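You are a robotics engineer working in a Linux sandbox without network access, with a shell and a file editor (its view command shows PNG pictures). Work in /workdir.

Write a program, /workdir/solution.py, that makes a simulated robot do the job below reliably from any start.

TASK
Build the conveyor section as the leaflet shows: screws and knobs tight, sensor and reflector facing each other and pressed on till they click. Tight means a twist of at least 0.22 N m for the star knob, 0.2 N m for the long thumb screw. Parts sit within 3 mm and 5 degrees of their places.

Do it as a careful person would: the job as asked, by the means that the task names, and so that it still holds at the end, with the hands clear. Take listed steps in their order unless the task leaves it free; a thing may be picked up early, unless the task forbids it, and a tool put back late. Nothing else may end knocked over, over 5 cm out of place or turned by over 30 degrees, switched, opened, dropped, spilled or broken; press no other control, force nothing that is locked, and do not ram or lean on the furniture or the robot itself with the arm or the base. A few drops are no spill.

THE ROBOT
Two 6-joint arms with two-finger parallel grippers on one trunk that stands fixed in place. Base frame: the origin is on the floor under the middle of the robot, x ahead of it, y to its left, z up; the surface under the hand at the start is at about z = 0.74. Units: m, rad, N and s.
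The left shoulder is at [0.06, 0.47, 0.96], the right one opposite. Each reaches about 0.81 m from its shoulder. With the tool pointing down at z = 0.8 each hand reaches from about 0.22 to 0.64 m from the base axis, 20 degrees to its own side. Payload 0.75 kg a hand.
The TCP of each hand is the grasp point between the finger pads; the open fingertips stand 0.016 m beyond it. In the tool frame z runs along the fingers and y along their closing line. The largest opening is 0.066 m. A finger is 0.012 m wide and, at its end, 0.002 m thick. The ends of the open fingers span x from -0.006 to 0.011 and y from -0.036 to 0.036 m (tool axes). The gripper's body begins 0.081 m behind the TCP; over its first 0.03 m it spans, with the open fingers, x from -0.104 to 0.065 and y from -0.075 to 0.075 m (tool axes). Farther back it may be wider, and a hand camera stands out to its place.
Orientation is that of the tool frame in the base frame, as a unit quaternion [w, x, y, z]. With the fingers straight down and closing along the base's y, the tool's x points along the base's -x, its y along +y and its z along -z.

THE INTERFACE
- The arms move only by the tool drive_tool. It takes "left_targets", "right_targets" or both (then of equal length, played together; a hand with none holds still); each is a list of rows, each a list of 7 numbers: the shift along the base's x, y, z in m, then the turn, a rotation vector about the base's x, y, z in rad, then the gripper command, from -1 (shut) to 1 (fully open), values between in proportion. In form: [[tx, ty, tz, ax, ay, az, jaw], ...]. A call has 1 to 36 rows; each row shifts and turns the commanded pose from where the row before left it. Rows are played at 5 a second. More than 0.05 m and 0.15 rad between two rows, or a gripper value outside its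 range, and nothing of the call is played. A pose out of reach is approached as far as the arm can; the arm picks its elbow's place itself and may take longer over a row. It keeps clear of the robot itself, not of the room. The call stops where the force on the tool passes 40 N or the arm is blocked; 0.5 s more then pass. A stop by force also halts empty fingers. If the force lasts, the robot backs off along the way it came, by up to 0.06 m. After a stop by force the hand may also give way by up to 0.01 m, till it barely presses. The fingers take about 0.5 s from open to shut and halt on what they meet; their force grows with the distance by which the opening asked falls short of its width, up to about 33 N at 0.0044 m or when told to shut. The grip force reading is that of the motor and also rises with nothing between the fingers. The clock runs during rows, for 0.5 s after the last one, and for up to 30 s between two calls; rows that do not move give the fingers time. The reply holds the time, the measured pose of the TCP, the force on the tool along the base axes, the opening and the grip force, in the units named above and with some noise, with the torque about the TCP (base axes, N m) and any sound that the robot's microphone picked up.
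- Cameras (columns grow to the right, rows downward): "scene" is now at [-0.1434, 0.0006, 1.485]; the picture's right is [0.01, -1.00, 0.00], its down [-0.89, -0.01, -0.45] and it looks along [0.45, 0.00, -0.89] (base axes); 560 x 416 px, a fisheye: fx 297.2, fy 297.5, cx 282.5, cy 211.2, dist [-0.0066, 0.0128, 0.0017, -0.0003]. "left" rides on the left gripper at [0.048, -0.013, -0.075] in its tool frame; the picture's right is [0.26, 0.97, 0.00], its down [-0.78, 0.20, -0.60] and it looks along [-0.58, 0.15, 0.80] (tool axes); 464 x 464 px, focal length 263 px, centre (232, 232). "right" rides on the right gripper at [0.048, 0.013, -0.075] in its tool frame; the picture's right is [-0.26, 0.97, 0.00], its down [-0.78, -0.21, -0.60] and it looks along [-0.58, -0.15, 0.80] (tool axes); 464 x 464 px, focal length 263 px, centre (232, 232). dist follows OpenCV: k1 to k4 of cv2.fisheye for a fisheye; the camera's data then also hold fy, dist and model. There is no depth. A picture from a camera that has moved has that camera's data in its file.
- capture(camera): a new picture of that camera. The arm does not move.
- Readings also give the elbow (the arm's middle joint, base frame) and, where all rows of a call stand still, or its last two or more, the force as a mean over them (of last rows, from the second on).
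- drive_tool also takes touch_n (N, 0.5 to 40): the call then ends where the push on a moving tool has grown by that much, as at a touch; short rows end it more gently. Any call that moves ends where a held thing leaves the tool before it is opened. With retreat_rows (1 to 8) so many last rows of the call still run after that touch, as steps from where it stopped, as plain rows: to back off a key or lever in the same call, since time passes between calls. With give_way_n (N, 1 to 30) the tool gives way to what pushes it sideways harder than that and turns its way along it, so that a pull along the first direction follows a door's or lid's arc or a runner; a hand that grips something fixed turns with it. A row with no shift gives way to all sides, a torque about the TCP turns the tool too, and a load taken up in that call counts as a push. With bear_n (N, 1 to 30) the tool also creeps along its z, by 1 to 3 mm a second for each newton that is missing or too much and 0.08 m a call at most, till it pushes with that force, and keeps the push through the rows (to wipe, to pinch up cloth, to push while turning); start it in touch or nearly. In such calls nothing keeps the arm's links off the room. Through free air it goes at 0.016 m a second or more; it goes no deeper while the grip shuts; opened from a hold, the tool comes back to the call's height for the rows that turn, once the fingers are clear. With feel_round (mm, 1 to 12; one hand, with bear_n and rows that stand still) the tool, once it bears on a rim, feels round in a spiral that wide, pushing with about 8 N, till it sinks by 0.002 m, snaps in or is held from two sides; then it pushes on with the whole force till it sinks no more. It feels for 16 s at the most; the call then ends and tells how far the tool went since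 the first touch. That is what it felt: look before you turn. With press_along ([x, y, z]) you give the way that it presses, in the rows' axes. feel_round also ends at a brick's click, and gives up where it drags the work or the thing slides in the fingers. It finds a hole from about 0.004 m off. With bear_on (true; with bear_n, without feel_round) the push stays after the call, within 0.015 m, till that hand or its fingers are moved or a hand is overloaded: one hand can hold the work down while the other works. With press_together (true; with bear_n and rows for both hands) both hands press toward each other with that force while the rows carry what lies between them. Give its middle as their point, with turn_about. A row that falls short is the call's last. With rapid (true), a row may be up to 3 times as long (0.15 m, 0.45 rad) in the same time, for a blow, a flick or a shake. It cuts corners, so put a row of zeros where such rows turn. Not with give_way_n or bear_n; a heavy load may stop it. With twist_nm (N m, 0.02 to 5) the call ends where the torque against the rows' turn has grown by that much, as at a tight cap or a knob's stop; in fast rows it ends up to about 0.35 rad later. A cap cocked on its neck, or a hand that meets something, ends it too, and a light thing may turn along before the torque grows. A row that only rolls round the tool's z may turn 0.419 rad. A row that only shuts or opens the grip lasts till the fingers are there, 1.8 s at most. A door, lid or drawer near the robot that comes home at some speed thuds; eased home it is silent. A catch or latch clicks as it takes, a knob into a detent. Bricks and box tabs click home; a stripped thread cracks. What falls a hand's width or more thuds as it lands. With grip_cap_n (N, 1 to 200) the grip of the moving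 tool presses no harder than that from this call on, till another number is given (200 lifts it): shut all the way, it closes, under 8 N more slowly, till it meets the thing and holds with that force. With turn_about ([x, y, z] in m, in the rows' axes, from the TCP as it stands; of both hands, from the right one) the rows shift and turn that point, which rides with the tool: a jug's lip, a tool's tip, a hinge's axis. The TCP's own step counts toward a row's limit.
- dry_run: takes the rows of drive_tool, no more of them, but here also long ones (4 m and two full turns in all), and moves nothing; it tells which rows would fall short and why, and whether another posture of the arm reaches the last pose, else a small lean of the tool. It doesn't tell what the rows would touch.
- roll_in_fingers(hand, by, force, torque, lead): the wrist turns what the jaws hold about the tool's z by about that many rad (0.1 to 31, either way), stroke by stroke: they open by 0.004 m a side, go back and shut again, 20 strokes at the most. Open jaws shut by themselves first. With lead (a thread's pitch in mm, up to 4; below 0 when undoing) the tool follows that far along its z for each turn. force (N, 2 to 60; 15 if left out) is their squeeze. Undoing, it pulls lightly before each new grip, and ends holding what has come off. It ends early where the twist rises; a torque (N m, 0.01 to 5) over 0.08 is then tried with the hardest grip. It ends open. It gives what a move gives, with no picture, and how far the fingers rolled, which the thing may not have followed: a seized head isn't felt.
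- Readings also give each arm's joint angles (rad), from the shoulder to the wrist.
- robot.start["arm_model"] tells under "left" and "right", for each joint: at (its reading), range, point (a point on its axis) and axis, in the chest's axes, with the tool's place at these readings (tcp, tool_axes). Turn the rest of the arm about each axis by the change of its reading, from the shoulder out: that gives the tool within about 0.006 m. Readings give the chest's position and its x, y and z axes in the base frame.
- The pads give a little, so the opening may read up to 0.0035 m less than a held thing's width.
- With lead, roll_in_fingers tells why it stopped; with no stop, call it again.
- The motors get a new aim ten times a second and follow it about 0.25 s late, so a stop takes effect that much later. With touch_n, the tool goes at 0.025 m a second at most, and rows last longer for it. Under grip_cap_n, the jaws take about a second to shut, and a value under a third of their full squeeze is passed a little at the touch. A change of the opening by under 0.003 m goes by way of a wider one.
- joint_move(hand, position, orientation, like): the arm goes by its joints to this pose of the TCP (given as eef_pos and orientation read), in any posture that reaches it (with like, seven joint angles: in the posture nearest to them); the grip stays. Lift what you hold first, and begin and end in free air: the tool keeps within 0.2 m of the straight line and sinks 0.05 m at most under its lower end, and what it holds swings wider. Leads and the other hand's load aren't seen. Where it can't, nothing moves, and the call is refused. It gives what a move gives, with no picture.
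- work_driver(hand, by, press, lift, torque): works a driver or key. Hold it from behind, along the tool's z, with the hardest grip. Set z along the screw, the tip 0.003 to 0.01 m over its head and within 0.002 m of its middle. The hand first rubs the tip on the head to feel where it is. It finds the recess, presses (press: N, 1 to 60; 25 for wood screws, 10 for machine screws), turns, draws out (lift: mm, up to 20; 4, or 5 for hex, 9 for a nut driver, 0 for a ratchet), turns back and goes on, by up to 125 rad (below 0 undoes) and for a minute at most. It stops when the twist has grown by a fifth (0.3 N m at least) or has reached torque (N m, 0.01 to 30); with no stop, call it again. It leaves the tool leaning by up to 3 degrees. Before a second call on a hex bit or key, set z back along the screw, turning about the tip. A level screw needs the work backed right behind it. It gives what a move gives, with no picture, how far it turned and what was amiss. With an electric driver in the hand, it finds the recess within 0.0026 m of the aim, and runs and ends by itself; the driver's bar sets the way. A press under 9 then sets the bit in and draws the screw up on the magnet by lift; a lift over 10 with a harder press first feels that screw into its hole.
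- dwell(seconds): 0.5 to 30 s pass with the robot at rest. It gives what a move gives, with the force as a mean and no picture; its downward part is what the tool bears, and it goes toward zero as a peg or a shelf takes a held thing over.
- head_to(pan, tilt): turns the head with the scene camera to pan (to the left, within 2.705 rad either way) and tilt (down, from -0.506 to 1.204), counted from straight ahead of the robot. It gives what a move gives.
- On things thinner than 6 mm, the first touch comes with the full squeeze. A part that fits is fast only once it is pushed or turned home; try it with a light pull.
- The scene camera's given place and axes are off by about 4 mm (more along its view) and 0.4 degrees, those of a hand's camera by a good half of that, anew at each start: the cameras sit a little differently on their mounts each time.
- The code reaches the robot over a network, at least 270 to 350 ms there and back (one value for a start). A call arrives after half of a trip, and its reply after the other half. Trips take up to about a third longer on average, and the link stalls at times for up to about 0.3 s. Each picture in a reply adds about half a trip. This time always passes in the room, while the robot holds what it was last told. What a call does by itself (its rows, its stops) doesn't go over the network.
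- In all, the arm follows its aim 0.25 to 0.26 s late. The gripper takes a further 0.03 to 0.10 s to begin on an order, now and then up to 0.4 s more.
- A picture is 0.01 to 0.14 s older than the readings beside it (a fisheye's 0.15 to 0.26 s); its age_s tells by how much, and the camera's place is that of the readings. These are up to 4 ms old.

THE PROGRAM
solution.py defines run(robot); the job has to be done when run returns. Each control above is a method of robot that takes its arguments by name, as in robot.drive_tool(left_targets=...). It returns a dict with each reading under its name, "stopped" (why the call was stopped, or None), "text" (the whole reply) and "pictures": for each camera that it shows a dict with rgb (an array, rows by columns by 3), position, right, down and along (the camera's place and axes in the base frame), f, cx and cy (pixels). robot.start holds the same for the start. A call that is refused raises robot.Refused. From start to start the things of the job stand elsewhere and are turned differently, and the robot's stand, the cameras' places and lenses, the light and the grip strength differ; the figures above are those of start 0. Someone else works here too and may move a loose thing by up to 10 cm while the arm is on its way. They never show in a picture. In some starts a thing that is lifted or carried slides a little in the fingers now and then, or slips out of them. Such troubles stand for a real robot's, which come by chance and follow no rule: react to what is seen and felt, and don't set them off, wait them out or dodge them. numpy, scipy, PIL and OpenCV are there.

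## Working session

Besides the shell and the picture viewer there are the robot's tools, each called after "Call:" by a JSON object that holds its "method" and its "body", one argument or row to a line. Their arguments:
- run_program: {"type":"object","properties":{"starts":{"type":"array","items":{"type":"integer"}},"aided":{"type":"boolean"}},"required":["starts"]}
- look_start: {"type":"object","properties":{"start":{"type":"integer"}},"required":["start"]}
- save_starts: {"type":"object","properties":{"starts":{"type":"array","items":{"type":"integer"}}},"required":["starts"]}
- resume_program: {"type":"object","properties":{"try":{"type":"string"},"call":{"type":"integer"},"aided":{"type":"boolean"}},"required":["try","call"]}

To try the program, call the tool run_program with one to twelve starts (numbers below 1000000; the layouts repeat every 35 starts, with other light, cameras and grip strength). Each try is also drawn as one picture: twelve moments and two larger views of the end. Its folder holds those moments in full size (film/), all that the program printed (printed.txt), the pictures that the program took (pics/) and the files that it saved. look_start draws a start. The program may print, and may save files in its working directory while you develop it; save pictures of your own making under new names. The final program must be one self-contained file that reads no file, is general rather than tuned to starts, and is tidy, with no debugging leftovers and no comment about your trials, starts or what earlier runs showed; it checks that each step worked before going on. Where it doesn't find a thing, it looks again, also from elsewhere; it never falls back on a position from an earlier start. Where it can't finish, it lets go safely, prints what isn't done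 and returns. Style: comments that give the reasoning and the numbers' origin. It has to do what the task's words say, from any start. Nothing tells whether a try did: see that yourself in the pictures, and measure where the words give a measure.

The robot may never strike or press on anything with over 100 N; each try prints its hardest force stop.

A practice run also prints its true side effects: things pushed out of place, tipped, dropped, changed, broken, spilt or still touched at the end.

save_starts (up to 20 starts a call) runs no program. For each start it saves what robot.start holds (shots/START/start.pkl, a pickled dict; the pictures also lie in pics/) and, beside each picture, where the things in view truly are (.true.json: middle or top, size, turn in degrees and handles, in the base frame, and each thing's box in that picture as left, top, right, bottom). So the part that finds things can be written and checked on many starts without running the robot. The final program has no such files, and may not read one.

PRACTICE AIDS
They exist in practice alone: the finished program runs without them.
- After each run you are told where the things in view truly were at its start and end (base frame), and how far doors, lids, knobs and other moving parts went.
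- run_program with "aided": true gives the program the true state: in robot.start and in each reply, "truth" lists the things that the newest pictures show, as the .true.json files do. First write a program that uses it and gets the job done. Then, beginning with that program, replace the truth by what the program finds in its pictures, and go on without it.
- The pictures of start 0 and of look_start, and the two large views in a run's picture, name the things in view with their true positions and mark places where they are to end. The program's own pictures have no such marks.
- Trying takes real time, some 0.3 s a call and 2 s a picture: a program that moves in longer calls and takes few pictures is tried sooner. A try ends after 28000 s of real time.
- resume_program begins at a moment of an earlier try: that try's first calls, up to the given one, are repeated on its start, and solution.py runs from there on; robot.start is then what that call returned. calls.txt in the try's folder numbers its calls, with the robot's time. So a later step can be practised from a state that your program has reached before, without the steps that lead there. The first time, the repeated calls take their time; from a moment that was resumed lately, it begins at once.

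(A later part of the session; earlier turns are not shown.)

Call:
{"method": "run_program", "body": {
  "starts": [1044,1045,1046,1047,1048,1049,1050,1051,1052,1053,1057,1058]
}}

```text
start 1044: the program ran to its end; ended at 1769 s after 968 calls; force stops 0; side effects: none; picture: runs/038_start1044/film.png
truly, at the start (base frame, m): conveyor frame middle [0.556, -0.074, 0.785], turned -97.0 degrees; short steel roller middle [0.391, 0.336, 0.762], turned -103.0 degrees; short steel roller middle [0.44, 0.325, 0.762], turned -103.0 degrees; short steel roller middle [0.488, 0.314, 0.762], turned -103.0 degrees; short steel roller middle [0.537, 0.303, 0.762], turned -103.0 degrees; short steel roller middle [0.586, 0.292, 0.762], turned -103.0 degrees; short steel roller middle [0.635, 0.282, 0.762], turned -103.0 degrees; guide rail middle [0.342, -0.009, 0.751], turned -93.0 degrees; guide rail middle [0.397, 0.005, 0.751], turned -87.0 degrees; end stop middle [0.343, -0.397, 0.762], turned 28.0 degrees; star knob middle [0.347, -0.275, 0.752], turned 95.0 degrees; star knob middle [0.481, -0.448, 0.752], turned 170.0 degrees; long thumb screw middle [0.461, -0.369, 0.75], turned 138.0 degrees; long thumb screw middle [0.586, -0.405, 0.749], turned 91.0 degrees; light sensor middle [0.378, -0.198, 0.76], turned 136.0 degrees; reflector middle [0.59, -0.313, 0.76], turned -108.0 degrees
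truly, at the end (base frame, m): conveyor frame middle [0.4, 0.054, 0.785], turned -88.0 degrees; short steel roller middle [0.398, 0.151, 0.786], turned 2.0 degrees; short steel roller middle [0.396, 0.201, 0.786], turned 2.0 degrees; short steel roller middle [0.405, -0.049, 0.786], turned 2.0 degrees; short steel roller middle [0.399, 0.101, 0.786], turned 2.0 degrees; short steel roller middle [0.401, 0.053, 0.786], turned 2.0 degrees; short steel roller middle [0.403, 0.001, 0.786], turned 2.0 degrees; guide rail middle [0.476, 0.08, 0.807], turned -88.0 degrees; guide rail middle [0.322, 0.074, 0.807], turned -87.0 degrees; end stop middle [0.406, -0.097, 0.804], turned -87.0 degrees; star knob middle [0.476, 0.08, 0.83], turned -177.0 degrees; star knob middle [0.322, 0.074, 0.83], turned 11.0 degrees; long thumb screw middle [0.442, -0.101, 0.809], turned -134.0 degrees; long thumb screw middle [0.371, -0.104, 0.809], turned 176.0 degrees; light sensor middle [0.326, -0.026, 0.838], turned -88.0 degrees; reflector middle [0.48, -0.02, 0.838], turned -87.0 degrees
While fitting the roller 1: the roller slipped out of the fingers.
The conveyor section is built.

start 1045: the program ran to its end; ended at 1959 s after 1006 calls; force stops 0; side effects: none; picture: runs/038_start1045/film.png
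truly, at the start (base frame, m): conveyor frame middle [0.527, 0.129, 0.785], turned -79.0 degrees; short steel roller middle [0.344, 0.412, 0.762], turned -85.0 degrees; short steel roller middle [0.394, 0.416, 0.762], turned -85.0 degrees; short steel roller middle [0.444, 0.42, 0.762], turned -85.0 degrees; short steel roller middle [0.494, 0.425, 0.762], turned -85.0 degrees; short steel roller middle [0.544, 0.429, 0.762], turned -85.0 degrees; short steel roller middle [0.594, 0.433, 0.762], turned -85.0 degrees; guide rail middle [0.312, 0.147, 0.751], turned -96.0 degrees; guide rail middle [0.372, 0.16, 0.751], turned -88.0 degrees; end stop middle [0.508, -0.126, 0.762], turned -125.0 degrees; star knob middle [0.301, -0.197, 0.752], turned 174.0 degrees; star knob middle [0.363, -0.086, 0.752], turned 36.0 degrees; long thumb screw middle [0.502, -0.328, 0.749], turned -57.0 degrees; long thumb screw middle [0.305, -0.256, 0.75], turned -70.0 degrees; light sensor middle [0.381, -0.14, 0.76], turned 11.0 degrees; reflector middle [0.314, -0.314, 0.76], turned -10.0 degrees
truly, at the end (base frame, m): conveyor frame middle [0.361, 0.125, 0.785], turned -87.0 degrees; short steel roller middle [0.353, 0.274, 0.786], turned 3.0 degrees; short steel roller middle [0.354, 0.224, 0.786], turned 3.0 degrees; short steel roller middle [0.358, 0.173, 0.786], turned 3.0 degrees; short steel roller middle [0.36, 0.123, 0.786], turned 3.0 degrees; short steel roller middle [0.365, 0.073, 0.786], turned 3.0 degrees; short steel roller middle [0.366, 0.024, 0.786], turned 3.0 degrees; guide rail middle [0.438, 0.152, 0.807], turned -87.0 degrees; guide rail middle [0.284, 0.143, 0.807], turned -87.0 degrees; end stop middle [0.371, -0.024, 0.804], turned -88.0 degrees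; star knob middle [0.283, 0.144, 0.83], turned -16.0 degrees; star knob middle [0.437, 0.153, 0.83], turned 158.0 degrees; long thumb screw middle [0.406, -0.029, 0.809], turned 76.0 degrees; long thumb screw middle [0.334, -0.033, 0.809], turned -45.0 degrees; light sensor middle [0.289, 0.044, 0.838], turned -87.0 degrees; reflector middle [0.443, 0.053, 0.838], turned -86.0 degrees
While fitting the roller 2: the roller slipped out of the fingers.
While fitting the far rail: the guide rail slipped out of the fingers.
The conveyor section is built.

start 1046: the program ran to its end; ended at 1165 s after 535 calls; force stops 0; side effects: none; picture: runs/038_start1046/film.png
truly, at the start (base frame, m): conveyor frame middle [0.512, 0.147, 0.785], turned -90.0 degrees; short steel roller middle [0.315, 0.491, 0.762], turned -91.0 degrees; short steel roller middle [0.365, 0.49, 0.762], turned -91.0 degrees; short steel roller middle [0.415, 0.489, 0.762], turned -91.0 degrees; short steel roller middle [0.465, 0.487, 0.762], turned -91.0 degrees; short steel roller middle [0.515, 0.486, 0.762], turned -91.0 degrees; short steel roller middle [0.565, 0.485, 0.762], turned -91.0 degrees; guide rail middle [0.305, 0.178, 0.751], turned -98.0 degrees; guide rail middle [0.457, 0.361, 0.751], turned 178.0 degrees; end stop middle [0.597, -0.226, 0.762], turned -168.0 degrees; star knob middle [0.326, -0.254, 0.752], turned -47.0 degrees; star knob middle [0.375, 0.204, 0.752], turned 112.0 degrees; long thumb screw middle [0.457, -0.296, 0.749], turned 67.0 degrees; long thumb screw middle [0.489, -0.075, 0.749], turned 93.0 degrees; light sensor middle [0.648, -0.103, 0.76], turned -63.0 degrees; reflector middle [0.387, 0.002, 0.76], turned 176.0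 degrees
truly, at the end (base frame, m): conveyor frame middle [0.399, 0.119, 0.785], turned -87.0 degrees; short steel roller middle [0.4, 0.118, 0.786], turned -177.0 degrees; short steel roller middle [0.394, 0.217, 0.786], turned -177.0 degrees; short steel roller middle [0.392, 0.267, 0.786], turned -177.0 degrees; short steel roller middle [0.398, 0.168, 0.786], turned -177.0 degrees; short steel roller middle [0.402, 0.068, 0.786], turned -177.0 degrees; short steel roller middle [0.403, 0.017, 0.786], turned -177.0 degrees; guide rail middle [0.487, 0.629, 0.751], turned -20.0 degrees; guide rail middle [0.473, 0.684, 0.751], turned 160.0 degrees; end stop middle [0.402, -0.033, 0.804], turned -88.0 degrees; star knob middle [0.326, -0.254, 0.752], turned -47.0 degrees; star knob middle [0.394, 0.602, 0.752], turned 73.0 degrees; long thumb screw middle [0.423, -0.043, 0.815], turned 107.0 degrees; long thumb screw middle [0.489, -0.075, 0.749], turned 93.0 degrees; light sensor middle [0.648, -0.103, 0.76], turned -63.0 degrees; reflector middle [0.343, 0.6, 0.76], turned 180.0 degrees
While bringing the frame near: the guide rail slipped out of the fingers.
While bringing the frame near: the star knob is no longer where it was.
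While starting the far thumb screw: the grip on the thumb screw closed to 0 mm.
While starting the far thumb screw: the grip on the thumb screw closed to 0 mm.
While starting the far thumb screw: the grip on the thumb screw closed to 0 mm.
While starting the far thumb screw: the grip on the thumb screw closed to 0 mm.
While starting the far thumb screw: the grip on the thumb screw closed to 0 mm.
While starting the far thumb screw: the grip on the thumb screw closed to 0 mm.
Not done: far thumb screw, near thumb screw, far rail, near rail, far star knob, near star knob, reflector, light sensor.

start 1047: the program ran to its end; ended at 2194 s after 1151 calls; force stops 0; side effects: none; picture: runs/038_start1047/film.png
truly, at the start (base frame, m): conveyor frame middle [0.522, 0.17, 0.785], turned -87.0 degrees; short steel roller middle [0.315, 0.505, 0.762], turned -98.0 degrees; short steel roller middle [0.364, 0.498, 0.762], turned -98.0 degrees; short steel roller middle [0.414, 0.491, 0.762], turned -98.0 degrees; short steel roller middle [0.463, 0.484, 0.762], turned -98.0 degrees; short steel roller middle [0.513, 0.477, 0.762], turned -98.0 degrees; short steel roller middle [0.748, 0.455, 0.754], turned 110.0 degrees; guide rail middle [0.306, 0.22, 0.751], turned -83.0 degrees; guide rail middle [0.379, 0.233, 0.751], turned -89.0 degrees; end stop middle [0.608, -0.233, 0.762], turned 29.0 degrees; star knob middle [0.345, -0.071, 0.752], turned 167.0 degrees; star knob middle [0.608, -0.044, 0.752], turned 94.0 degrees; long thumb screw middle [0.492, -0.27, 0.749], turned 179.0 degrees; long thumb screw middle [0.429, -0.09, 0.75], turned 135.0 degrees; light sensor middle [0.36, -0.297, 0.76], turned 84.0 degrees; reflector middle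 [0.317, 0.012, 0.76], turned -103.0 degrees
truly, at the end (base frame, m): conveyor frame middle [0.409, 0.196, 0.785], turned -107.0 degrees; short steel roller middle [0.393, 0.147, 0.786], turned 163.0 degrees; short steel roller middle [0.408, 0.195, 0.786], turned 163.0 degrees; short steel roller middle [0.422, 0.243, 0.786], turned 163.0 degrees; short steel roller middle [0.451, 0.338, 0.786], turned 163.0 degrees; short steel roller middle [0.437, 0.29, 0.786], turned 163.0 degrees; short steel roller middle [0.381, 0.097, 0.786], turned 163.0 degrees; guide rail middle [0.489, 0.195, 0.807], turned -107.0 degrees; guide rail middle [0.342, 0.239, 0.807], turned -106.0 degrees; end stop middle [0.367, 0.051, 0.804], turned -107.0 degrees; star knob middle [0.342, 0.24, 0.83], turned -61.0 degrees; star knob middle [0.49, 0.195, 0.83], turned -64.0 degrees; long thumb screw middle [0.399, 0.035, 0.809], turned 74.0 degrees; long thumb screw middle [0.33, 0.056, 0.809], turned 177.0 degrees; light sensor middle [0.313, 0.144, 0.838], turned -107.0 degrees; reflector middle [0.461, 0.1, 0.838], turned -107.0 degrees
While fitting the near thumb screw: the thumb screw would not go into its place.
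While fitting the near thumb screw: the thumb screw would not go into its place.
The conveyor section is built.

start 1048: the program ran to its end; ended at 2535 s after 1321 calls; force stops 0; side effects: none; picture: runs/038_start1048/film.png
truly, at the start (base frame, m): conveyor frame middle [0.538, 0.075, 0.785], turned -90.0 degrees; short steel roller middle [0.443, 0.421, 0.762], turned -81.0 degrees; short steel roller middle [0.492, 0.428, 0.762], turned -81.0 degrees; short steel roller middle [0.475, 0.303, 0.754], turned -7.0 degrees; short steel roller middle [0.591, 0.444, 0.762], turned -81.0 degrees; short steel roller middle [0.641, 0.451, 0.762], turned -81.0 degrees; short steel roller middle [0.69, 0.459, 0.762], turned -81.0 degrees; guide rail middle [0.302, 0.121, 0.751], turned 84.0 degrees; guide rail middle [0.412, 0.11, 0.751], turned -90.0 degrees; end stop middle [0.317, -0.387, 0.762], turned -56.0 degrees; star knob middle [0.376, -0.19, 0.752], turned 129.0 degrees; star knob middle [0.503, -0.401, 0.752], turned 17.0 degrees; long thumb screw middle [0.307, -0.262, 0.749], turned 24.0 degrees; long thumb screw middle [0.31, -0.099, 0.749], turned -160.0 degrees; light sensor middle [0.495, -0.173, 0.76], turned -62.0 degrees; reflector middle [0.572, -0.196, 0.76], turned -138.0 degrees
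truly, at the end (base frame, m): conveyor frame middle [0.39, 0.083, 0.785], turned -76.0 degrees; short steel roller middle [0.368, 0.178, 0.786], turned 14.0 degrees; short steel roller middle [0.38, 0.129, 0.786], turned 14.0 degrees; short steel roller middle [0.356, 0.227, 0.786], turned 14.0 degrees; short steel roller middle [0.392, 0.081, 0.786], turned 14.0 degrees; short steel roller middle [0.403, 0.033, 0.786], turned 14.0 degrees; short steel roller middle [0.418, -0.016, 0.786], turned 14.0 degrees; guide rail middle [0.459, 0.125, 0.807], turned 104.0 degrees; guide rail middle [0.31, 0.086, 0.807], turned -76.0 degrees; end stop middle [0.427, -0.063, 0.804], turned -74.0 degrees; star knob middle [0.459, 0.124, 0.83], turned -24.0 degrees; star knob middle [0.31, 0.087, 0.83], turned -110.0 degrees; long thumb screw middle [0.464, -0.06, 0.809], turned 169.0 degrees; long thumb screw middle [0.394, -0.078, 0.809], turned 153.0 degrees; light sensor middle [0.335, -0.01, 0.838], turned -76.0 degrees; reflector middle [0.484, 0.027, 0.838], turned -76.0 degrees
While fitting the far rail: neither hand can bring the guide rail to its place.
While fitting the far rail: the guide rail is no longer where it was.
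While fitting the near rail: neither hand can bring the guide rail to its place.
While fitting the near rail: neither hand can bring the guide rail to its place.
While fitting the near rail: neither hand can bring the guide rail to its place.
The conveyor section is built.

start 1049: the program ran to its end; ended at 2307 s after 1161 calls; force stops 0; side effects: none; picture: runs/038_start1049/film.png
truly, at the start (base frame, m): conveyor frame middle [0.539, 0.089, 0.785], turned -92.0 degrees; short steel roller middle [0.424, 0.366, 0.762], turned -84.0 degrees; short steel roller middle [0.473, 0.372, 0.762], turned -84.0 degrees; short steel roller middle [0.523, 0.377, 0.762], turned -84.0 degrees; short steel roller middle [0.573, 0.382, 0.762], turned -84.0 degrees; short steel roller middle [0.623, 0.387, 0.762], turned -84.0 degrees; short steel roller middle [0.672, 0.393, 0.762], turned -84.0 degrees; guide rail middle [0.284, 0.062, 0.751], turned 81.0 degrees; guide rail middle [0.381, 0.032, 0.751], turned -100.0 degrees; end stop middle [0.385, -0.178, 0.762], turned 78.0 degrees; star knob middle [0.51, -0.148, 0.752], turned 52.0 degrees; star knob middle [0.33, -0.267, 0.752], turned -82.0 degrees; long thumb screw middle [0.312, -0.351, 0.749], turned -135.0 degrees; long thumb screw middle [0.527, -0.411, 0.75], turned -160.0 degrees; light sensor middle [0.574, -0.127, 0.76], turned 106.0 degrees; reflector middle [0.307, -0.483, 0.76], turned -85.0 degrees
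truly, at the end (base frame, m): conveyor frame middle [0.418, 0.112, 0.785], turned -95.0 degrees; short steel roller middle [0.429, 0.26, 0.786], turned -5.0 degrees; short steel roller middle [0.426, 0.209, 0.786], turned -5.0 degrees; short steel roller middle [0.422, 0.161, 0.786], turned -5.0 degrees; short steel roller middle [0.418, 0.111, 0.786], turned -5.0 degrees; short steel roller middle [0.413, 0.061, 0.786], turned -5.0 degrees; short steel roller middle [0.41, 0.011, 0.786], turned -5.0 degrees; guide rail middle [0.496, 0.13, 0.807], turned 85.0 degrees; guide rail middle [0.344, 0.141, 0.807], turned -95.0 degrees; end stop middle [0.407, -0.038, 0.804], turned -94.0 degrees; star knob middle [0.497, 0.129, 0.83], turned -133.0 degrees; star knob middle [0.343, 0.142, 0.83], turned 68.0 degrees; long thumb screw middle [0.37, -0.041, 0.809], turned 169.0 degrees; long thumb screw middle [0.442, -0.047, 0.809], turned 176.0 degrees; light sensor middle [0.335, 0.042, 0.838], turned -95.0 degrees; reflector middle [0.489, 0.03, 0.838], turned -95.0 degrees
While fitting the near rail: the guide rail slipped out of the fingers.
While fitting the reflector: the reflector cannot be brought there as it now sits in the fingers.
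The conveyor section is built.

start 1050: the program ran to its end; ended at 2067 s after 1042 calls; force stops 0; side effects: none; picture: runs/038_start1050/film.png
truly, at the start (base frame, m): conveyor frame middle [0.506, 0.044, 0.785], turned -96.0 degrees; short steel roller middle [0.325, 0.304, 0.762], turned -67.0 degrees; short steel roller middle [0.371, 0.324, 0.762], turned -67.0 degrees; short steel roller middle [0.417, 0.344, 0.762], turned -67.0 degrees; short steel roller middle [0.462, 0.364, 0.762], turned -67.0 degrees; short steel roller middle [0.694, 0.317, 0.754], turned 123.0 degrees; short steel roller middle [0.554, 0.404, 0.762], turned -67.0 degrees; guide rail middle [0.298, 0.031, 0.751], turned 94.0 degrees; guide rail middle [0.368, 0.058, 0.751], turned -90.0 degrees; end stop middle [0.541, -0.259, 0.762], turned -83.0 degrees; star knob middle [0.361, -0.209, 0.752], turned -5.0 degrees; star knob middle [0.422, -0.508, 0.752], turned 144.0 degrees; long thumb screw middle [0.29, -0.29, 0.749], turned 13.0 degrees; long thumb screw middle [0.351, -0.382, 0.749], turned -19.0 degrees; light sensor middle [0.294, -0.438, 0.76], turned -78.0 degrees; reflector middle [0.553, -0.386, 0.76], turned 31.0 degrees
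truly, at the end (base frame, m): conveyor frame middle [0.414, 0.051, 0.785], turned -75.0 degrees; short steel roller middle [0.375, 0.194, 0.786], turned 15.0 degrees; short steel roller middle [0.388, 0.146, 0.786], turned 15.0 degrees; short steel roller middle [0.4, 0.097, 0.786], turned 15.0 degrees; short steel roller middle [0.414, 0.049, 0.786], turned 15.0 degrees; short steel roller middle [0.428, 0.001, 0.786], turned -165.0 degrees; short steel roller middle [0.442, -0.047, 0.786], turned -164.0 degrees; guide rail middle [0.481, 0.093, 0.807], turned 105.0 degrees; guide rail middle [0.334, 0.053, 0.807], turned -75.0 degrees; end stop middle [0.454, -0.093, 0.804], turned -75.0 degrees; star knob middle [0.482, 0.094, 0.83], turned 168.0 degrees; star knob middle [0.333, 0.053, 0.83], turned -22.0 degrees; long thumb screw middle [0.49, -0.091, 0.809], turned -157.0 degrees; long thumb screw middle [0.42, -0.11, 0.809], turned -139.0 degrees; light sensor middle [0.36, -0.043, 0.838], turned -75.0 degrees; reflector middle [0.508, -0.003, 0.838], turned -74.0 degrees
While fitting the far rail: neither hand can bring the guide rail to its place.
While fitting the near star knob: the star knob has slid off the wrist's axis.
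The conveyor section is built.

start 1051: the program ran to its end; ended at 945 s after 315 calls; force stops 0; side effects: none; picture: runs/038_start1051/film.png
truly, at the start (base frame, m): conveyor frame middle [0.5, -0.008, 0.785], turned -90.0 degrees; short steel roller middle [0.417, 0.394, 0.762], turned -104.0 degrees; short steel roller middle [0.466, 0.382, 0.762], turned -104.0 degrees; short steel roller middle [0.514, 0.37, 0.762], turned -104.0 degrees; short steel roller middle [0.563, 0.358, 0.762], turned -104.0 degrees; short steel roller middle [0.441, 0.246, 0.754], turned 2.0 degrees; short steel roller middle [0.66, 0.334, 0.762], turned -104.0 degrees; guide rail middle [0.303, 0.044, 0.751], turned -87.0 degrees; guide rail middle [0.376, 0.047, 0.751], turned 91.0 degrees; end stop middle [0.336, -0.284, 0.762], turned 77.0 degrees; star knob middle [0.443, -0.241, 0.752], turned 115.0 degrees; star knob middle [0.499, -0.485, 0.752], turned -4.0 degrees; long thumb screw middle [0.597, -0.336, 0.75], turned 26.0 degrees; long thumb screw middle [0.51, -0.251, 0.749], turned 167.0 degrees; light sensor middle [0.595, -0.461, 0.76], turned 125.0 degrees; reflector middle [0.323, -0.41, 0.76], turned -9.0 degrees
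truly, at the end (base frame, m): conveyor frame middle [0.383, 0.04, 0.785], turned -86.0 degrees; short steel roller middle [0.375, 0.137, 0.786], turned -176.0 degrees; short steel roller middle [0.435, 0.296, 0.758], turned -109.0 degrees; short steel roller middle [0.39, -0.062, 0.786], turned -176.0 degrees; short steel roller middle [0.381, 0.038, 0.786], turned -176.0 degrees; short steel roller middle [0.37, 0.188, 0.786], turned 4.0 degrees; short steel roller middle [0.385, -0.013, 0.786], turned -176.0 degrees; guide rail middle [0.352, 0.387, 0.751], turned 70.0 degrees; guide rail middle [0.494, 0.524, 0.751], turned 150.0 degrees; end stop middle [0.336, -0.284, 0.762], turned 77.0 degrees; star knob middle [0.443, -0.241, 0.752], turned 115.0 degrees; star knob middle [0.499, -0.485, 0.752], turned -4.0 degrees; long thumb screw middle [0.597, -0.336, 0.75], turned 26.0 degrees; long thumb screw middle [0.51, -0.251, 0.749], turned 167.0 degrees; light sensor middle [0.595, -0.461, 0.76], turned 125.0 degrees; reflector middle [0.323, -0.41, 0.76], turned -9.0 degrees
While fitting the roller 3: the roller slipped out of the fingers.
While fitting the roller 3: neither hand can bring the roller to its place.
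While fitting the roller 3: neither hand can bring the roller to its place.
While fitting the roller 3: neither hand can bring the roller to its place.
While fitting the roller 3: neither hand can bring the roller to its place.
While fitting the roller 3: neither hand can bring the roller to its place.
Not done: roller 3, end stop, far thumb screw, near thumb screw, far rail, near rail, far star knob, near star knob, reflector, light sensor.

start 1052: the program ran to its end; ended at 2069 s after 1021 calls; force stops 0; side effects: none; picture: runs/038_start1052/film.png
truly, at the start (base frame, m): conveyor frame middle [0.519, 0.178, 0.785], turned -91.0 degrees; short steel roller middle [0.318, 0.487, 0.762], turned -94.0 degrees; short steel roller middle [0.368, 0.483, 0.762], turned -94.0 degrees; short steel roller middle [0.418, 0.48, 0.762], turned -94.0 degrees; short steel roller middle [0.468, 0.476, 0.762], turned -94.0 degrees; short steel roller middle [0.518, 0.472, 0.762], turned -94.0 degrees; short steel roller middle [0.568, 0.469, 0.762], turned -94.0 degrees; guide rail middle [0.325, 0.172, 0.751], turned -93.0 degrees; guide rail middle [0.38, 0.198, 0.751], turned 93.0 degrees; end stop middle [0.412, -0.355, 0.762], turned 89.0 degrees; star knob middle [0.373, -0.068, 0.752], turned -172.0 degrees; star knob middle [0.523, -0.339, 0.752], turned -164.0 degrees; long thumb screw middle [0.637, -0.214, 0.749], turned 149.0 degrees; long thumb screw middle [0.567, -0.107, 0.749], turned 52.0 degrees; light sensor middle [0.313, -0.07, 0.76], turned 115.0 degrees; reflector middle [0.287, -0.22, 0.76], turned 93.0 degrees
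truly, at the end (base frame, m): conveyor frame middle [0.404, 0.204, 0.785], turned -97.0 degrees; short steel roller middle [0.398, 0.152, 0.786], turned 173.0 degrees; short steel roller middle [0.411, 0.252, 0.786], turned 173.0 degrees; short steel roller middle [0.424, 0.351, 0.786], turned 173.0 degrees; short steel roller middle [0.419, 0.301, 0.786], turned 173.0 degrees; short steel roller middle [0.405, 0.202, 0.786], turned 172.0 degrees; short steel roller middle [0.392, 0.103, 0.786], turned 173.0 degrees; guide rail middle [0.483, 0.217, 0.807], turned -97.0 degrees; guide rail middle [0.331, 0.236, 0.807], turned 83.0 degrees; end stop middle [0.385, 0.055, 0.804], turned -98.0 degrees; star knob middle [0.483, 0.217, 0.83], turned 90.0 degrees; star knob middle [0.331, 0.236, 0.83], turned 28.0 degrees; long thumb screw middle [0.348, 0.053, 0.809], turned -149.0 degrees; long thumb screw middle [0.419, 0.043, 0.809], turned 118.0 degrees; light sensor middle [0.318, 0.137, 0.838], turned -98.0 degrees; reflector middle [0.47, 0.117, 0.838], turned -97.0 degrees
While fitting the far rail: the guide rail slipped out of the fingers.
While fitting the far rail: neither hand can bring the guide rail to its place.
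The conveyor section is built.

start 1053: the program ran to its end; ended at 2595 s after 1239 calls; force stops 0; side effects: none; picture: runs/038_start1053/film.png
truly, at the start (base frame, m): conveyor frame middle [0.504, 0.14, 0.785], turned -92.0 degrees; short steel roller middle [0.37, 0.48, 0.762], turned -104.0 degrees; short steel roller middle [0.418, 0.468, 0.762], turned -104.0 degrees; short steel roller middle [0.467, 0.455, 0.762], turned -104.0 degrees; short steel roller middle [0.515, 0.443, 0.762], turned -104.0 degrees; short steel roller middle [0.564, 0.431, 0.762], turned -104.0 degrees; short steel roller middle [0.612, 0.418, 0.762], turned -104.0 degrees; guide rail middle [0.291, 0.254, 0.751], turned -91.0 degrees; guide rail middle [0.341, 0.065, 0.751], turned -87.0 degrees; end stop middle [0.562, -0.238, 0.762], turned 6.0 degrees; star knob middle [0.372, -0.178, 0.752], turned -98.0 degrees; star knob middle [0.499, -0.336, 0.752], turned -4.0 degrees; long thumb screw middle [0.308, -0.246, 0.75], turned -104.0 degrees; long thumb screw middle [0.442, -0.156, 0.749], turned -142.0 degrees; light sensor middle [0.281, -0.028, 0.76], turned -180.0 degrees; reflector middle [0.322, -0.349, 0.76], turned -122.0 degrees
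truly, at the end (base frame, m): conveyor frame middle [0.399, 0.178, 0.785], turned -112.0 degrees; short steel roller middle [0.381, 0.129, 0.786], turned 158.0 degrees; short steel roller middle [0.419, 0.222, 0.786], turned 159.0 degrees; short steel roller middle [0.455, 0.315, 0.786], turned 158.0 degrees; short steel roller middle [0.435, 0.269, 0.786], turned 158.0 degrees; short steel roller middle [0.401, 0.175, 0.786], turned 158.0 degrees; short steel roller middle [0.362, 0.084, 0.786], turned 158.0 degrees; guide rail middle [0.335, 0.227, 0.807], turned -111.0 degrees; guide rail middle [0.479, 0.17, 0.807], turned -112.0 degrees; end stop middle [0.345, 0.038, 0.804], turned -112.0 degrees; star knob middle [0.479, 0.171, 0.83], turned 122.0 degrees; star knob middle [0.336, 0.227, 0.83], turned -149.0 degrees; long thumb screw middle [0.308, 0.045, 0.809], turned 146.0 degrees; long thumb screw middle [0.375, 0.018, 0.809], turned -171.0 degrees; light sensor middle [0.299, 0.134, 0.838], turned -112.0 degrees; reflector middle [0.443, 0.078, 0.838], turned -112.0 degrees
While fitting the near thumb screw: the thumb screw slipped out of the fingers.
While fitting the far rail: neither hand can bring the guide rail to its place.
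While fitting the near rail: the guide rail is no longer where it was.
While looking for the guide rail: it was not found.
While fitting the far star knob: the star knob is no longer where it was.
The conveyor section is built.

start 1057: the program ran to its end; ended at 2039 s after 960 calls; force stops 0; side effects: none; picture: runs/038_start1057/film.png
truly, at the start (base frame, m): conveyor frame middle [0.569, 0.083, 0.785], turned 89.0 degrees; short steel roller middle [0.44, 0.404, 0.762], turned -101.0 degrees; short steel roller middle [0.489, 0.394, 0.762], turned -101.0 degrees; short steel roller middle [0.538, 0.385, 0.762], turned -101.0 degrees; short steel roller middle [0.587, 0.375, 0.762], turned -101.0 degrees; short steel roller middle [0.636, 0.366, 0.762], turned -101.0 degrees; short steel roller middle [0.685, 0.357, 0.762], turned -101.0 degrees; guide rail middle [0.338, 0.05, 0.751], turned -93.0 degrees; guide rail middle [0.423, 0.071, 0.751], turned -88.0 degrees; end stop middle [0.378, -0.387, 0.762], turned 175.0 degrees; star knob middle [0.574, -0.212, 0.752], turned 160.0 degrees; star knob middle [0.388, -0.142, 0.752], turned -31.0 degrees; long thumb screw middle [0.372, -0.276, 0.749], turned -175.0 degrees; long thumb screw middle [0.474, -0.202, 0.749], turned -176.0 degrees; light sensor middle [0.555, -0.391, 0.76], turned 10.0 degrees; reflector middle [0.626, -0.321, 0.76], turned 3.0 degrees
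truly, at the end (base frame, m): conveyor frame middle [0.415, 0.137, 0.785], turned 86.0 degrees; short steel roller middle [0.42, 0.239, 0.786], turned 176.0 degrees; short steel roller middle [0.417, 0.19, 0.786], turned 176.0 degrees; short steel roller middle [0.413, 0.14, 0.786], turned 176.0 degrees; short steel roller middle [0.412, 0.089, 0.786], turned 176.0 degrees; short steel roller middle [0.407, 0.04, 0.786], turned 176.0 degrees; short steel roller middle [0.403, -0.011, 0.786], turned 176.0 degrees; guide rail middle [0.417, 0.501, 0.755], turned -101.0 degrees; guide rail middle [0.569, 0.566, 0.751], turned -41.0 degrees; end stop middle [0.426, 0.288, 0.804], turned 86.0 degrees; star knob middle [0.574, -0.212, 0.752], turned 160.0 degrees; star knob middle [0.388, -0.142, 0.752], turned -31.0 degrees; long thumb screw middle [0.39, 0.296, 0.809], turned -65.0 degrees; long thumb screw middle [0.462, 0.291, 0.809], turned -60.0 degrees; light sensor middle [0.555, -0.391, 0.76], turned 10.0 degrees; reflector middle [0.626, -0.321, 0.76], turned 3.0 degrees
While fitting the end stop: the end stop slipped out of the fingers.
While fitting the far rail: the guide rail is no longer where it was.
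While fitting the far rail: the guide rail is no longer where it was.
While fitting the far rail: the guide rail is no longer where it was.
While fitting the far rail: the guide rail is no longer where it was.
While fitting the far rail: the guide rail is no longer where it was.
While fitting the far rail: the guide rail is no longer where it was.
Not done: far rail, near rail, far star knob, near star knob, light sensor, reflector.

start 1058: the program ran to its end; ended at 2017 s after 971 calls; force stops 0; side effects: none; picture: runs/038_start1058/film.png
truly, at the start (base frame, m): conveyor frame middle [0.537, 0.126, 0.785], turned -90.0 degrees; short steel roller middle [0.363, 0.479, 0.762], turned -102.0 degrees; short steel roller middle [0.412, 0.469, 0.762], turned -102.0 degrees; short steel roller middle [0.461, 0.459, 0.762], turned -102.0 degrees; short steel roller middle [0.51, 0.449, 0.762], turned -102.0 degrees; short steel roller middle [0.559, 0.439, 0.762], turned -102.0 degrees; short steel roller middle [0.75, 0.4, 0.754], turned 76.0 degrees; guide rail middle [0.34, 0.171, 0.751], turned -95.0 degrees; guide rail middle [0.414, 0.14, 0.751], turned -91.0 degrees; end stop middle [0.704, -0.244, 0.762], turned 5.0 degrees; star knob middle [0.384, -0.308, 0.752], turned 137.0 degrees; star knob middle [0.374, -0.206, 0.752], turned 3.0 degrees; long thumb screw middle [0.38, -0.089, 0.749], turned -62.0 degrees; long thumb screw middle [0.443, -0.198, 0.749], turned -36.0 degrees; light sensor middle [0.533, -0.104, 0.76], turned 57.0 degrees; reflector middle [0.384, -0.036, 0.76], turned -21.0 degrees
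truly, at the end (base frame, m): conveyor frame middle [0.412, 0.087, 0.785], turned -90.0 degrees; short steel roller middle [0.411, 0.035, 0.786], turned -180.0 degrees; short steel roller middle [0.411, 0.135, 0.786], turned -180.0 degrees; short steel roller middle [0.41, 0.235, 0.786], turned -180.0 degrees; short steel roller middle [0.412, 0.185, 0.786], turned -180.0 degrees; short steel roller middle [0.41, 0.085, 0.786], turned -180.0 degrees; short steel roller middle [0.412, -0.015, 0.786], turned 0.0 degrees; guide rail middle [0.489, 0.109, 0.807], turned -90.0 degrees; guide rail middle [0.335, 0.109, 0.807], turned -90.0 degrees; end stop middle [0.413, -0.064, 0.804], turned -89.0 degrees; star knob middle [0.335, 0.109, 0.83], turned -35.0 degrees; star knob middle [0.489, 0.11, 0.83], turned -169.0 degrees; long thumb screw middle [0.449, -0.07, 0.809], turned -83.0 degrees; long thumb screw middle [0.377, -0.07, 0.809], turned -150.0 degrees; light sensor middle [0.335, 0.009, 0.838], turned -90.0 degrees; reflector middle [0.489, 0.01, 0.838], turned -91.0 degrees
While bringing the frame near: the guide rail slipped out of the fingers.
While fitting the far thumb screw: the thumb screw slipped out of the fingers.
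The conveyor section is built.
```

```bash
cd /workdir; for s in 1048 1050 1052 1053; do echo "=== $s"; awk '/checkpoint.*fitting the far rail/{f=1} /checkpoint.*far star knob/{f=0} f' runs/038_start$s/log.txt | grep -E "checkpoint|shift|plan|TROUBLE|set down| guide rail (left|right)|merit" | grep -v "held\|seated" | cut -c1-130 | head -48; done
```

```text
=== 1048
== checkpoint 594 fitting the far rail t=1225
1232.8 p135 guide rail left score 0.45 n 273 [ 2.9 12.4  0.2 -0.  -0.  -0.2]
shift guide rail [0.38 0.46 0.75] 70 left 2.93 11
1245.2 p136 guide rail left score 0.54 n 184 [-0.3 -3.  -0.5  0.1  0.3 -0. ]
  set down [ 0.5 -0.3 -3.  -0.3 -0.3 -0.1]
1273.4 p139 guide rail left score 0.46 n 191 [-12.8   8.2  -0.2  -0.    0.   -0.1]
shift guide rail [0.38 0.46 0.75] 70 left 2.93 11
1285.7 p140 guide rail left score 0.57 n 184 [ 0.1 -3.9  0.1 -0.  -0.2 -0. ]
  set down [ 0.6 -0.1 -4.  -0.1 -0.1 -0.2]
1309.8 p143 guide rail left score 0.44 n 273 [ 7.9  2.   0.3  0.  -0.  -0.8]
shift guide rail [0.4  0.46 0.75] 60 left 2.91 11
1322.5 p144 guide rail left score 0.53 n 189 [ 2.4  3.8 -0.1 -0.1 -0.2  0. ]
  set down [-0.3 -0.2 -1.3  0.1  0.1 -0.2]
TROUBLE fitting the far rail neither hand can bring the guide rail to its place 
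== checkpoint 669 fitting the far rail t=1351
1355.6 p147 guide rail left score 0.41 n 197 [-15.4   4.9   0.    0.    0.    0. ]
shift guide rail [0.39 0.45 0.75] 60 left 2.89 11
1367.8 p148 guide rail left score 0.52 n 189 [ 2.4  2.5 -0.1  0.1  0.2 -0. ]
  set down [ 1.2  0.2 -3.8 -0.1 -0.4  0.1]
1395.9 p151 guide rail left score 0.38 n 46 [12.  20.   0.   0.  -0.   0.2]
   merit 0.00 guide rail [0.41 0.48] score 0.67
   merit 0.00 guide rail [0.39 0.44] score 0.38
   merit 0.12 guide rail [0.46 0.56] score 0.33
   merit 1.69 guide rail [0.41 0.48] score 0.68
   merit 0.00 guide rail [0.37 0.4 ] score 0.43
TROUBLE fitting the far rail the guide rail is no longer where it was 
== checkpoint 708 fitting the far rail t=1422
1426.1 p156 guide rail left score 0.58 n 273 [ 0.8 -0.4  0.4 -0.1 -0.2  0.1]
shift guide rail [0.42 0.48 0.75] 60 left 2.87 11
1438.4 p157 guide rail left score 0.40 n 186 [-1.7  0.7  0.   0.2  0.3  0. ]
  set down [ 1.1 -0.9 -3.7 -0.3 -0.3  0.1]
1467.5 p160 guide rail left score 0.91 n 198 [-16.    8.9  -0.7  -0.    0.   -0.1]
plan guide rail left 0.08 0 34
1472.3 p161 guide rail left score 0.91 n 184 [ 0.3 -1.6  0.2 -0.3 -0.2 -0. ]
== checkpoint 757 fitting the near rail t=1506
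1510.8 p169 guide rail left score 0.93 n 273 [ 1.   4.3 -0.5  0.  -0.  -0.1]
shift guide rail [0.35 0.53 0.75] 70 left 2.88 11
1522.9 p170 guide rail left score 0.93 n 184 [ 0.5 -1.3 -0.  -0.1  0.1  0. ]
  set down [-0.7 -0.1 -4.4  0.1 -0.1  0.1]
1551.2 p173 guide rail left score 0.65 n 273 [11.7 -1.6 -0.1 -0.  -0.  -0.2]
shift guide rail [0.38 0.52 0.75] 50 left 2.87 11
1563.5 p174 guide rail left score 0.65 n 183 [-0.2 -3.3  0.2  0.1  0.1  0.1]
  set down [ 0.1 -0.9 -4.4 -0.2  0.1  0. ]
1588.1 p177 guide rail left score 0.90 n 273 [ 9.9 -4.5 -0.6 -0.  -0.  -0.1]
shift guide rail [0.4  0.51 0.75] 40 left 2.82 11
1601.0 p178 guide rail left score 0.92 n 184 [-0.1 -1.5 -0.  -0.1  0.1  0. ]
  set down [-0.6 -0.3 -4.  -0.3  0.2  0.1]
TROUBLE fitting the near rail neither hand can bring the guide rail to its place 
=== 1050
== checkpoint 537 fitting the far rail t=1096
1105.3 p126 guide rail left score 0.93 n 273 [ 0.7  1.1 -0.2 -0.   0.   0.2]
shift guide rail [0.42 0.47 0.75] 20 left 2.79 10
1119.2 p127 guide rail left score 0.95 n 187 [-0.  -0.1 -0.4  0.2  0.2  0. ]
  set down [ 0.9 -1.3 -4.1 -0.4 -0.1 -0.1]
1149.6 p130 guide rail left score 0.68 n 262 [  6.6 -12.6  -0.1  -0.1   0.   -0.2]
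shift guide rail [0.42 0.45 0.75] 10 left 2.78 10
1163.5 p131 guide rail left score 0.61 n 183 [-1.7 -0.7 -0.   0.3  0.1  0. ]
  set down [ 0.8  0.1 -3.8 -0.2 -0.1 -0.1]
1193.9 p134 guide rail left score 0.64 n 195 [-1.4 15.9 -0.2 -0.   0.   0.1]
shift guide rail [0.42 0.45 0.75] 10 left 2.78 10
1208.2 p135 guide rail left score 0.65 n 186 [-1.7 -0.6  0.2  0.1  0.  -0.1]
  set down [ 0.4 -0.4 -2.8 -0.6  0.4  0.5]
TROUBLE fitting the far rail neither hand can bring the guide rail to its place 
== checkpoint 616 fitting the far rail t=1238
1242.3 p138 guide rail left score 0.56 n 262 [ 2.5  0.2  0.5 -0.1  0.   0.3]
plan guide rail left 0.03 0 34
1247.0 p139 guide rail left score 0.44 n 186 [ 0.1  1.7  0.   0.4  0.1 -0.1]
== checkpoint 639 fitting the near rail t=1278
1283.1 p147 guide rail left score 0.95 n 259 [ 2.3  1.7 -0.2 -0.   0.   0.1]
shift guide rail [0.42 0.53 0.75] 20 left 2.78 10
1295.6 p148 guide rail left score 0.89 n 184 [-0.6 -0.6 -0.   0.2  0.3  0. ]
  set down [ 0.  -0.8 -4.2 -0.4 -0.1 -0. ]
1325.8 p151 guide rail left score 0.70 n 246 [  4.6 -10.7   0.2  -0.1   0.   -0.1]
shift guide rail [0.42 0.5  0.75] 0 left 2.78 10
1338.5 p152 guide rail left score 0.65 n 186 [-1.  -0.7 -0.1 -0.1  0.1 -0. ]
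  set down [ 0.2 -0.2 -3.5 -0.4  0.1 -0. ]
1368.3 p155 guide rail left score 0.95 n 273 [  1.2 -13.9  -0.2  -0.    0.1  -0.3]
plan guide rail left 0.01 0 34
1372.5 p156 guide rail left score 0.90 n 186 [ 0.1 -0.2  0.1  0.2  0.1 -0. ]
=== 1052
== checkpoint 563 fitting the far rail t=1187
1193.9 p129 guide rail left score 0.90 n 273 [-0.2 -0.5  0.5 -0.  -0.  -0.1]
shift guide rail [0.41 0.6  0.75] 0 left 2.78 10
1206.3 p130 guide rail left score 0.91 n 183 [ 0.5 -0.3  0.9 -0.1  0.   0. ]
TROUBLE fitting the far rail the guide rail slipped out of the fingers 
   merit 2.23 guide rail [0.38 0.6 ] score 0.80
   merit 0.00 guide rail [0.44 0.6 ] score 0.29
== checkpoint 585 fitting the far rail t=1228
1232.9 p133 guide rail left score 0.89 n 273 [-0.9  0.3  0.3  0.  -0.  -0. ]
shift guide rail [0.41 0.6  0.75] 0 left 2.79 10
1245.0 p134 guide rail left score 0.86 n 187 [-0.1 -0.1  0.7  0.1  0.1  0. ]
  set down [ 0.5 -0.7 -2.5 -0.1 -0.4  0.1]
1272.8 p137 guide rail left score 0.60 n 193 [ -0.3 -15.5   0.3   0.1   0.   -0. ]
shift guide rail [0.41 0.57 0.75] 0 left 2.78 10
1285.0 p138 guide rail left score 0.63 n 183 [-1.6 -0.5  1.4 -0.  -0.2 -0. ]
  set down [ 0.2  0.3 -0.9  0.1  0.2  0.1]
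1312.9 p141 guide rail left score 0.64 n 249 [ 3.  12.8  0.5  0.   0.   0.2]
shift guide rail [0.42 0.57 0.75] 0 left 2.78 10
1325.1 p142 guide rail left score 0.60 n 184 [-1.3 -0.5  1.3  0.1 -0.2  0.1]
  set down [ 0.7 -0.9 -2.4 -0.3 -0.2  0. ]
TROUBLE fitting the far rail neither hand can bring the guide rail to its place 
== checkpoint 661 fitting the far rail t=1357
1361.2 p145 guide rail left score 0.92 n 273 [  2.  -13.    0.5  -0.1   0.    0.1]
plan guide rail left 0.09 0 34
1365.6 p146 guide rail left score 0.85 n 186 [ 0.3 -0.6  0.8  0.1 -0.   0. ]
== checkpoint 688 fitting the near rail t=1401
1411.3 p154 guide rail left score 0.92 n 273 [-0.2  0.9  0.6 -0.1  0.  -0.3]
plan guide rail left 0.07 0 34
1416.0 p155 guide rail left score 0.94 n 186 [ 0.6 -0.3  0.7  0.  -0.   0. ]
=== 1053
== checkpoint 577 fitting the far rail t=1201
1207.4 p133 guide rail left score 0.86 n 273 [ 0.7  2.1 -0.8  0.1 -0.   0.3]
shift guide rail [0.54 0.56 0.75] 0 left 2.76 10
1219.7 p134 guide rail left score 0.86 n 186 [-0.5  0.2 -0.5  0.4  0.2  0. ]
  set down [ 0.7 -0.3 -4.9 -0.1  0.2 -0.3]
1244.8 p137 guide rail left score 0.57 n 273 [ -0.2 -10.6  -0.4   0.1   0.   -0.3]
shift guide rail [0.54 0.54 0.75] 170 left 2.74 11
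1257.2 p138 guide rail left score 0.62 n 184 [-1.9 -0.2 -0.5  0.4  0.2  0. ]
  set down [-0.8 -0.3 -4.2 -0.2 -0.  -0.2]
1283.2 p141 guide rail left score 0.56 n 273 [ 1.9 10.6 -0.4  0.2 -0.   0.2]
shift guide rail [0.54 0.54 0.75] 160 left 2.75 11
1295.6 p142 guide rail left score 0.64 n 186 [-1.4  0.2 -0.4  0.3  0.1  0. ]
  set down [-1.2 -0.2 -4.8 -0.3  0.   0. ]
TROUBLE fitting the far rail neither hand can bring the guide rail to its place 
== checkpoint 652 fitting the far rail t=1326
1331.0 p145 guide rail left score 0.87 n 275 [ -2.7 -12.   -0.8   0.1  -0.    0.2]
plan guide rail left 0.12 0 34
1335.7 p146 guide rail left score 0.89 n 187 [-0.6 -0.3 -0.3  0.3  0.2 -0. ]
== checkpoint 675 fitting the near rail t=1365
1369.0 p154 guide rail left score 0.95 n 273 [-0.2  4.5 -0.6 -0.1 -0.   0.5]
shift guide rail [0.35 0.57 0.75] 70 left 2.86 11
1380.4 p155 guide rail left score 0.91 n 184 [ 0.1 -0.8  0.  -0.2  0.  -0.1]
  set down [-0.2 -0.1 -4.3 -0.  -0.2  0.1]
1408.0 p158 guide rail left score 0.37 n 273 [ 1.9 -0.7  0.1  0.   0.  -0.1]
shift guide rail [0.36 0.56 0.75] 60 left 2.85 11
1419.6 p159 guide rail left score 0.28 n 135 [ 3.8 -1.   0.2  0.1 -0.  -0.1]
   merit 0.25 guide rail [0.35 0.58] score 0.35
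   merit 0.00 guide rail [0.35 0.58] score 0.35
   merit 0.97 guide rail [0.35 0.57] score 0.43
   merit 0.11 guide rail [0.38 0.65] score 0.26
1437.0 p164 hunt guide rail left score 0.36 n 642 [0. 0. 0. 0. 0. 0.]
TROUBLE fitting the near rail the guide rail is no longer where it was 
== checkpoint 720 looking for the guide rail t=1474
   merit 0.18 guide rail [0.36 0.6 ] score 0.32
   merit 0.63 guide rail [0.35 0.58] score 0.35
   merit 1.09 guide rail [0.35 0.57] score 0.43
   merit 0.70 guide rail [0.35 0.57] score 0.35
   merit 0.15 guide rail [0.38 0.65] score 0.28
   merit 0.00 guide rail [0.44 0.42] score 0.33
   merit 0.00 guide rail [0.36 0.57] score 0.40
   merit 0.00 guide rail [0.35 0.57] score 0.39
   merit 0.00 guide rail [0.35 0.57] score 0.44
   merit 0.00 guide rail [0.38 0.65] score 0.25
   merit 0.00 guide rail [0.35 0.57] score 0.44
   merit 0.00 guide rail [0.4  0.71] score 0.19
   merit 1.19 guide rail [0.35 0.57] score 0.51
   merit 1.00 guide rail [0.37 0.57] score 0.55
   merit 0.06 guide rail [ 0.59 -0.55] score 0.15
```

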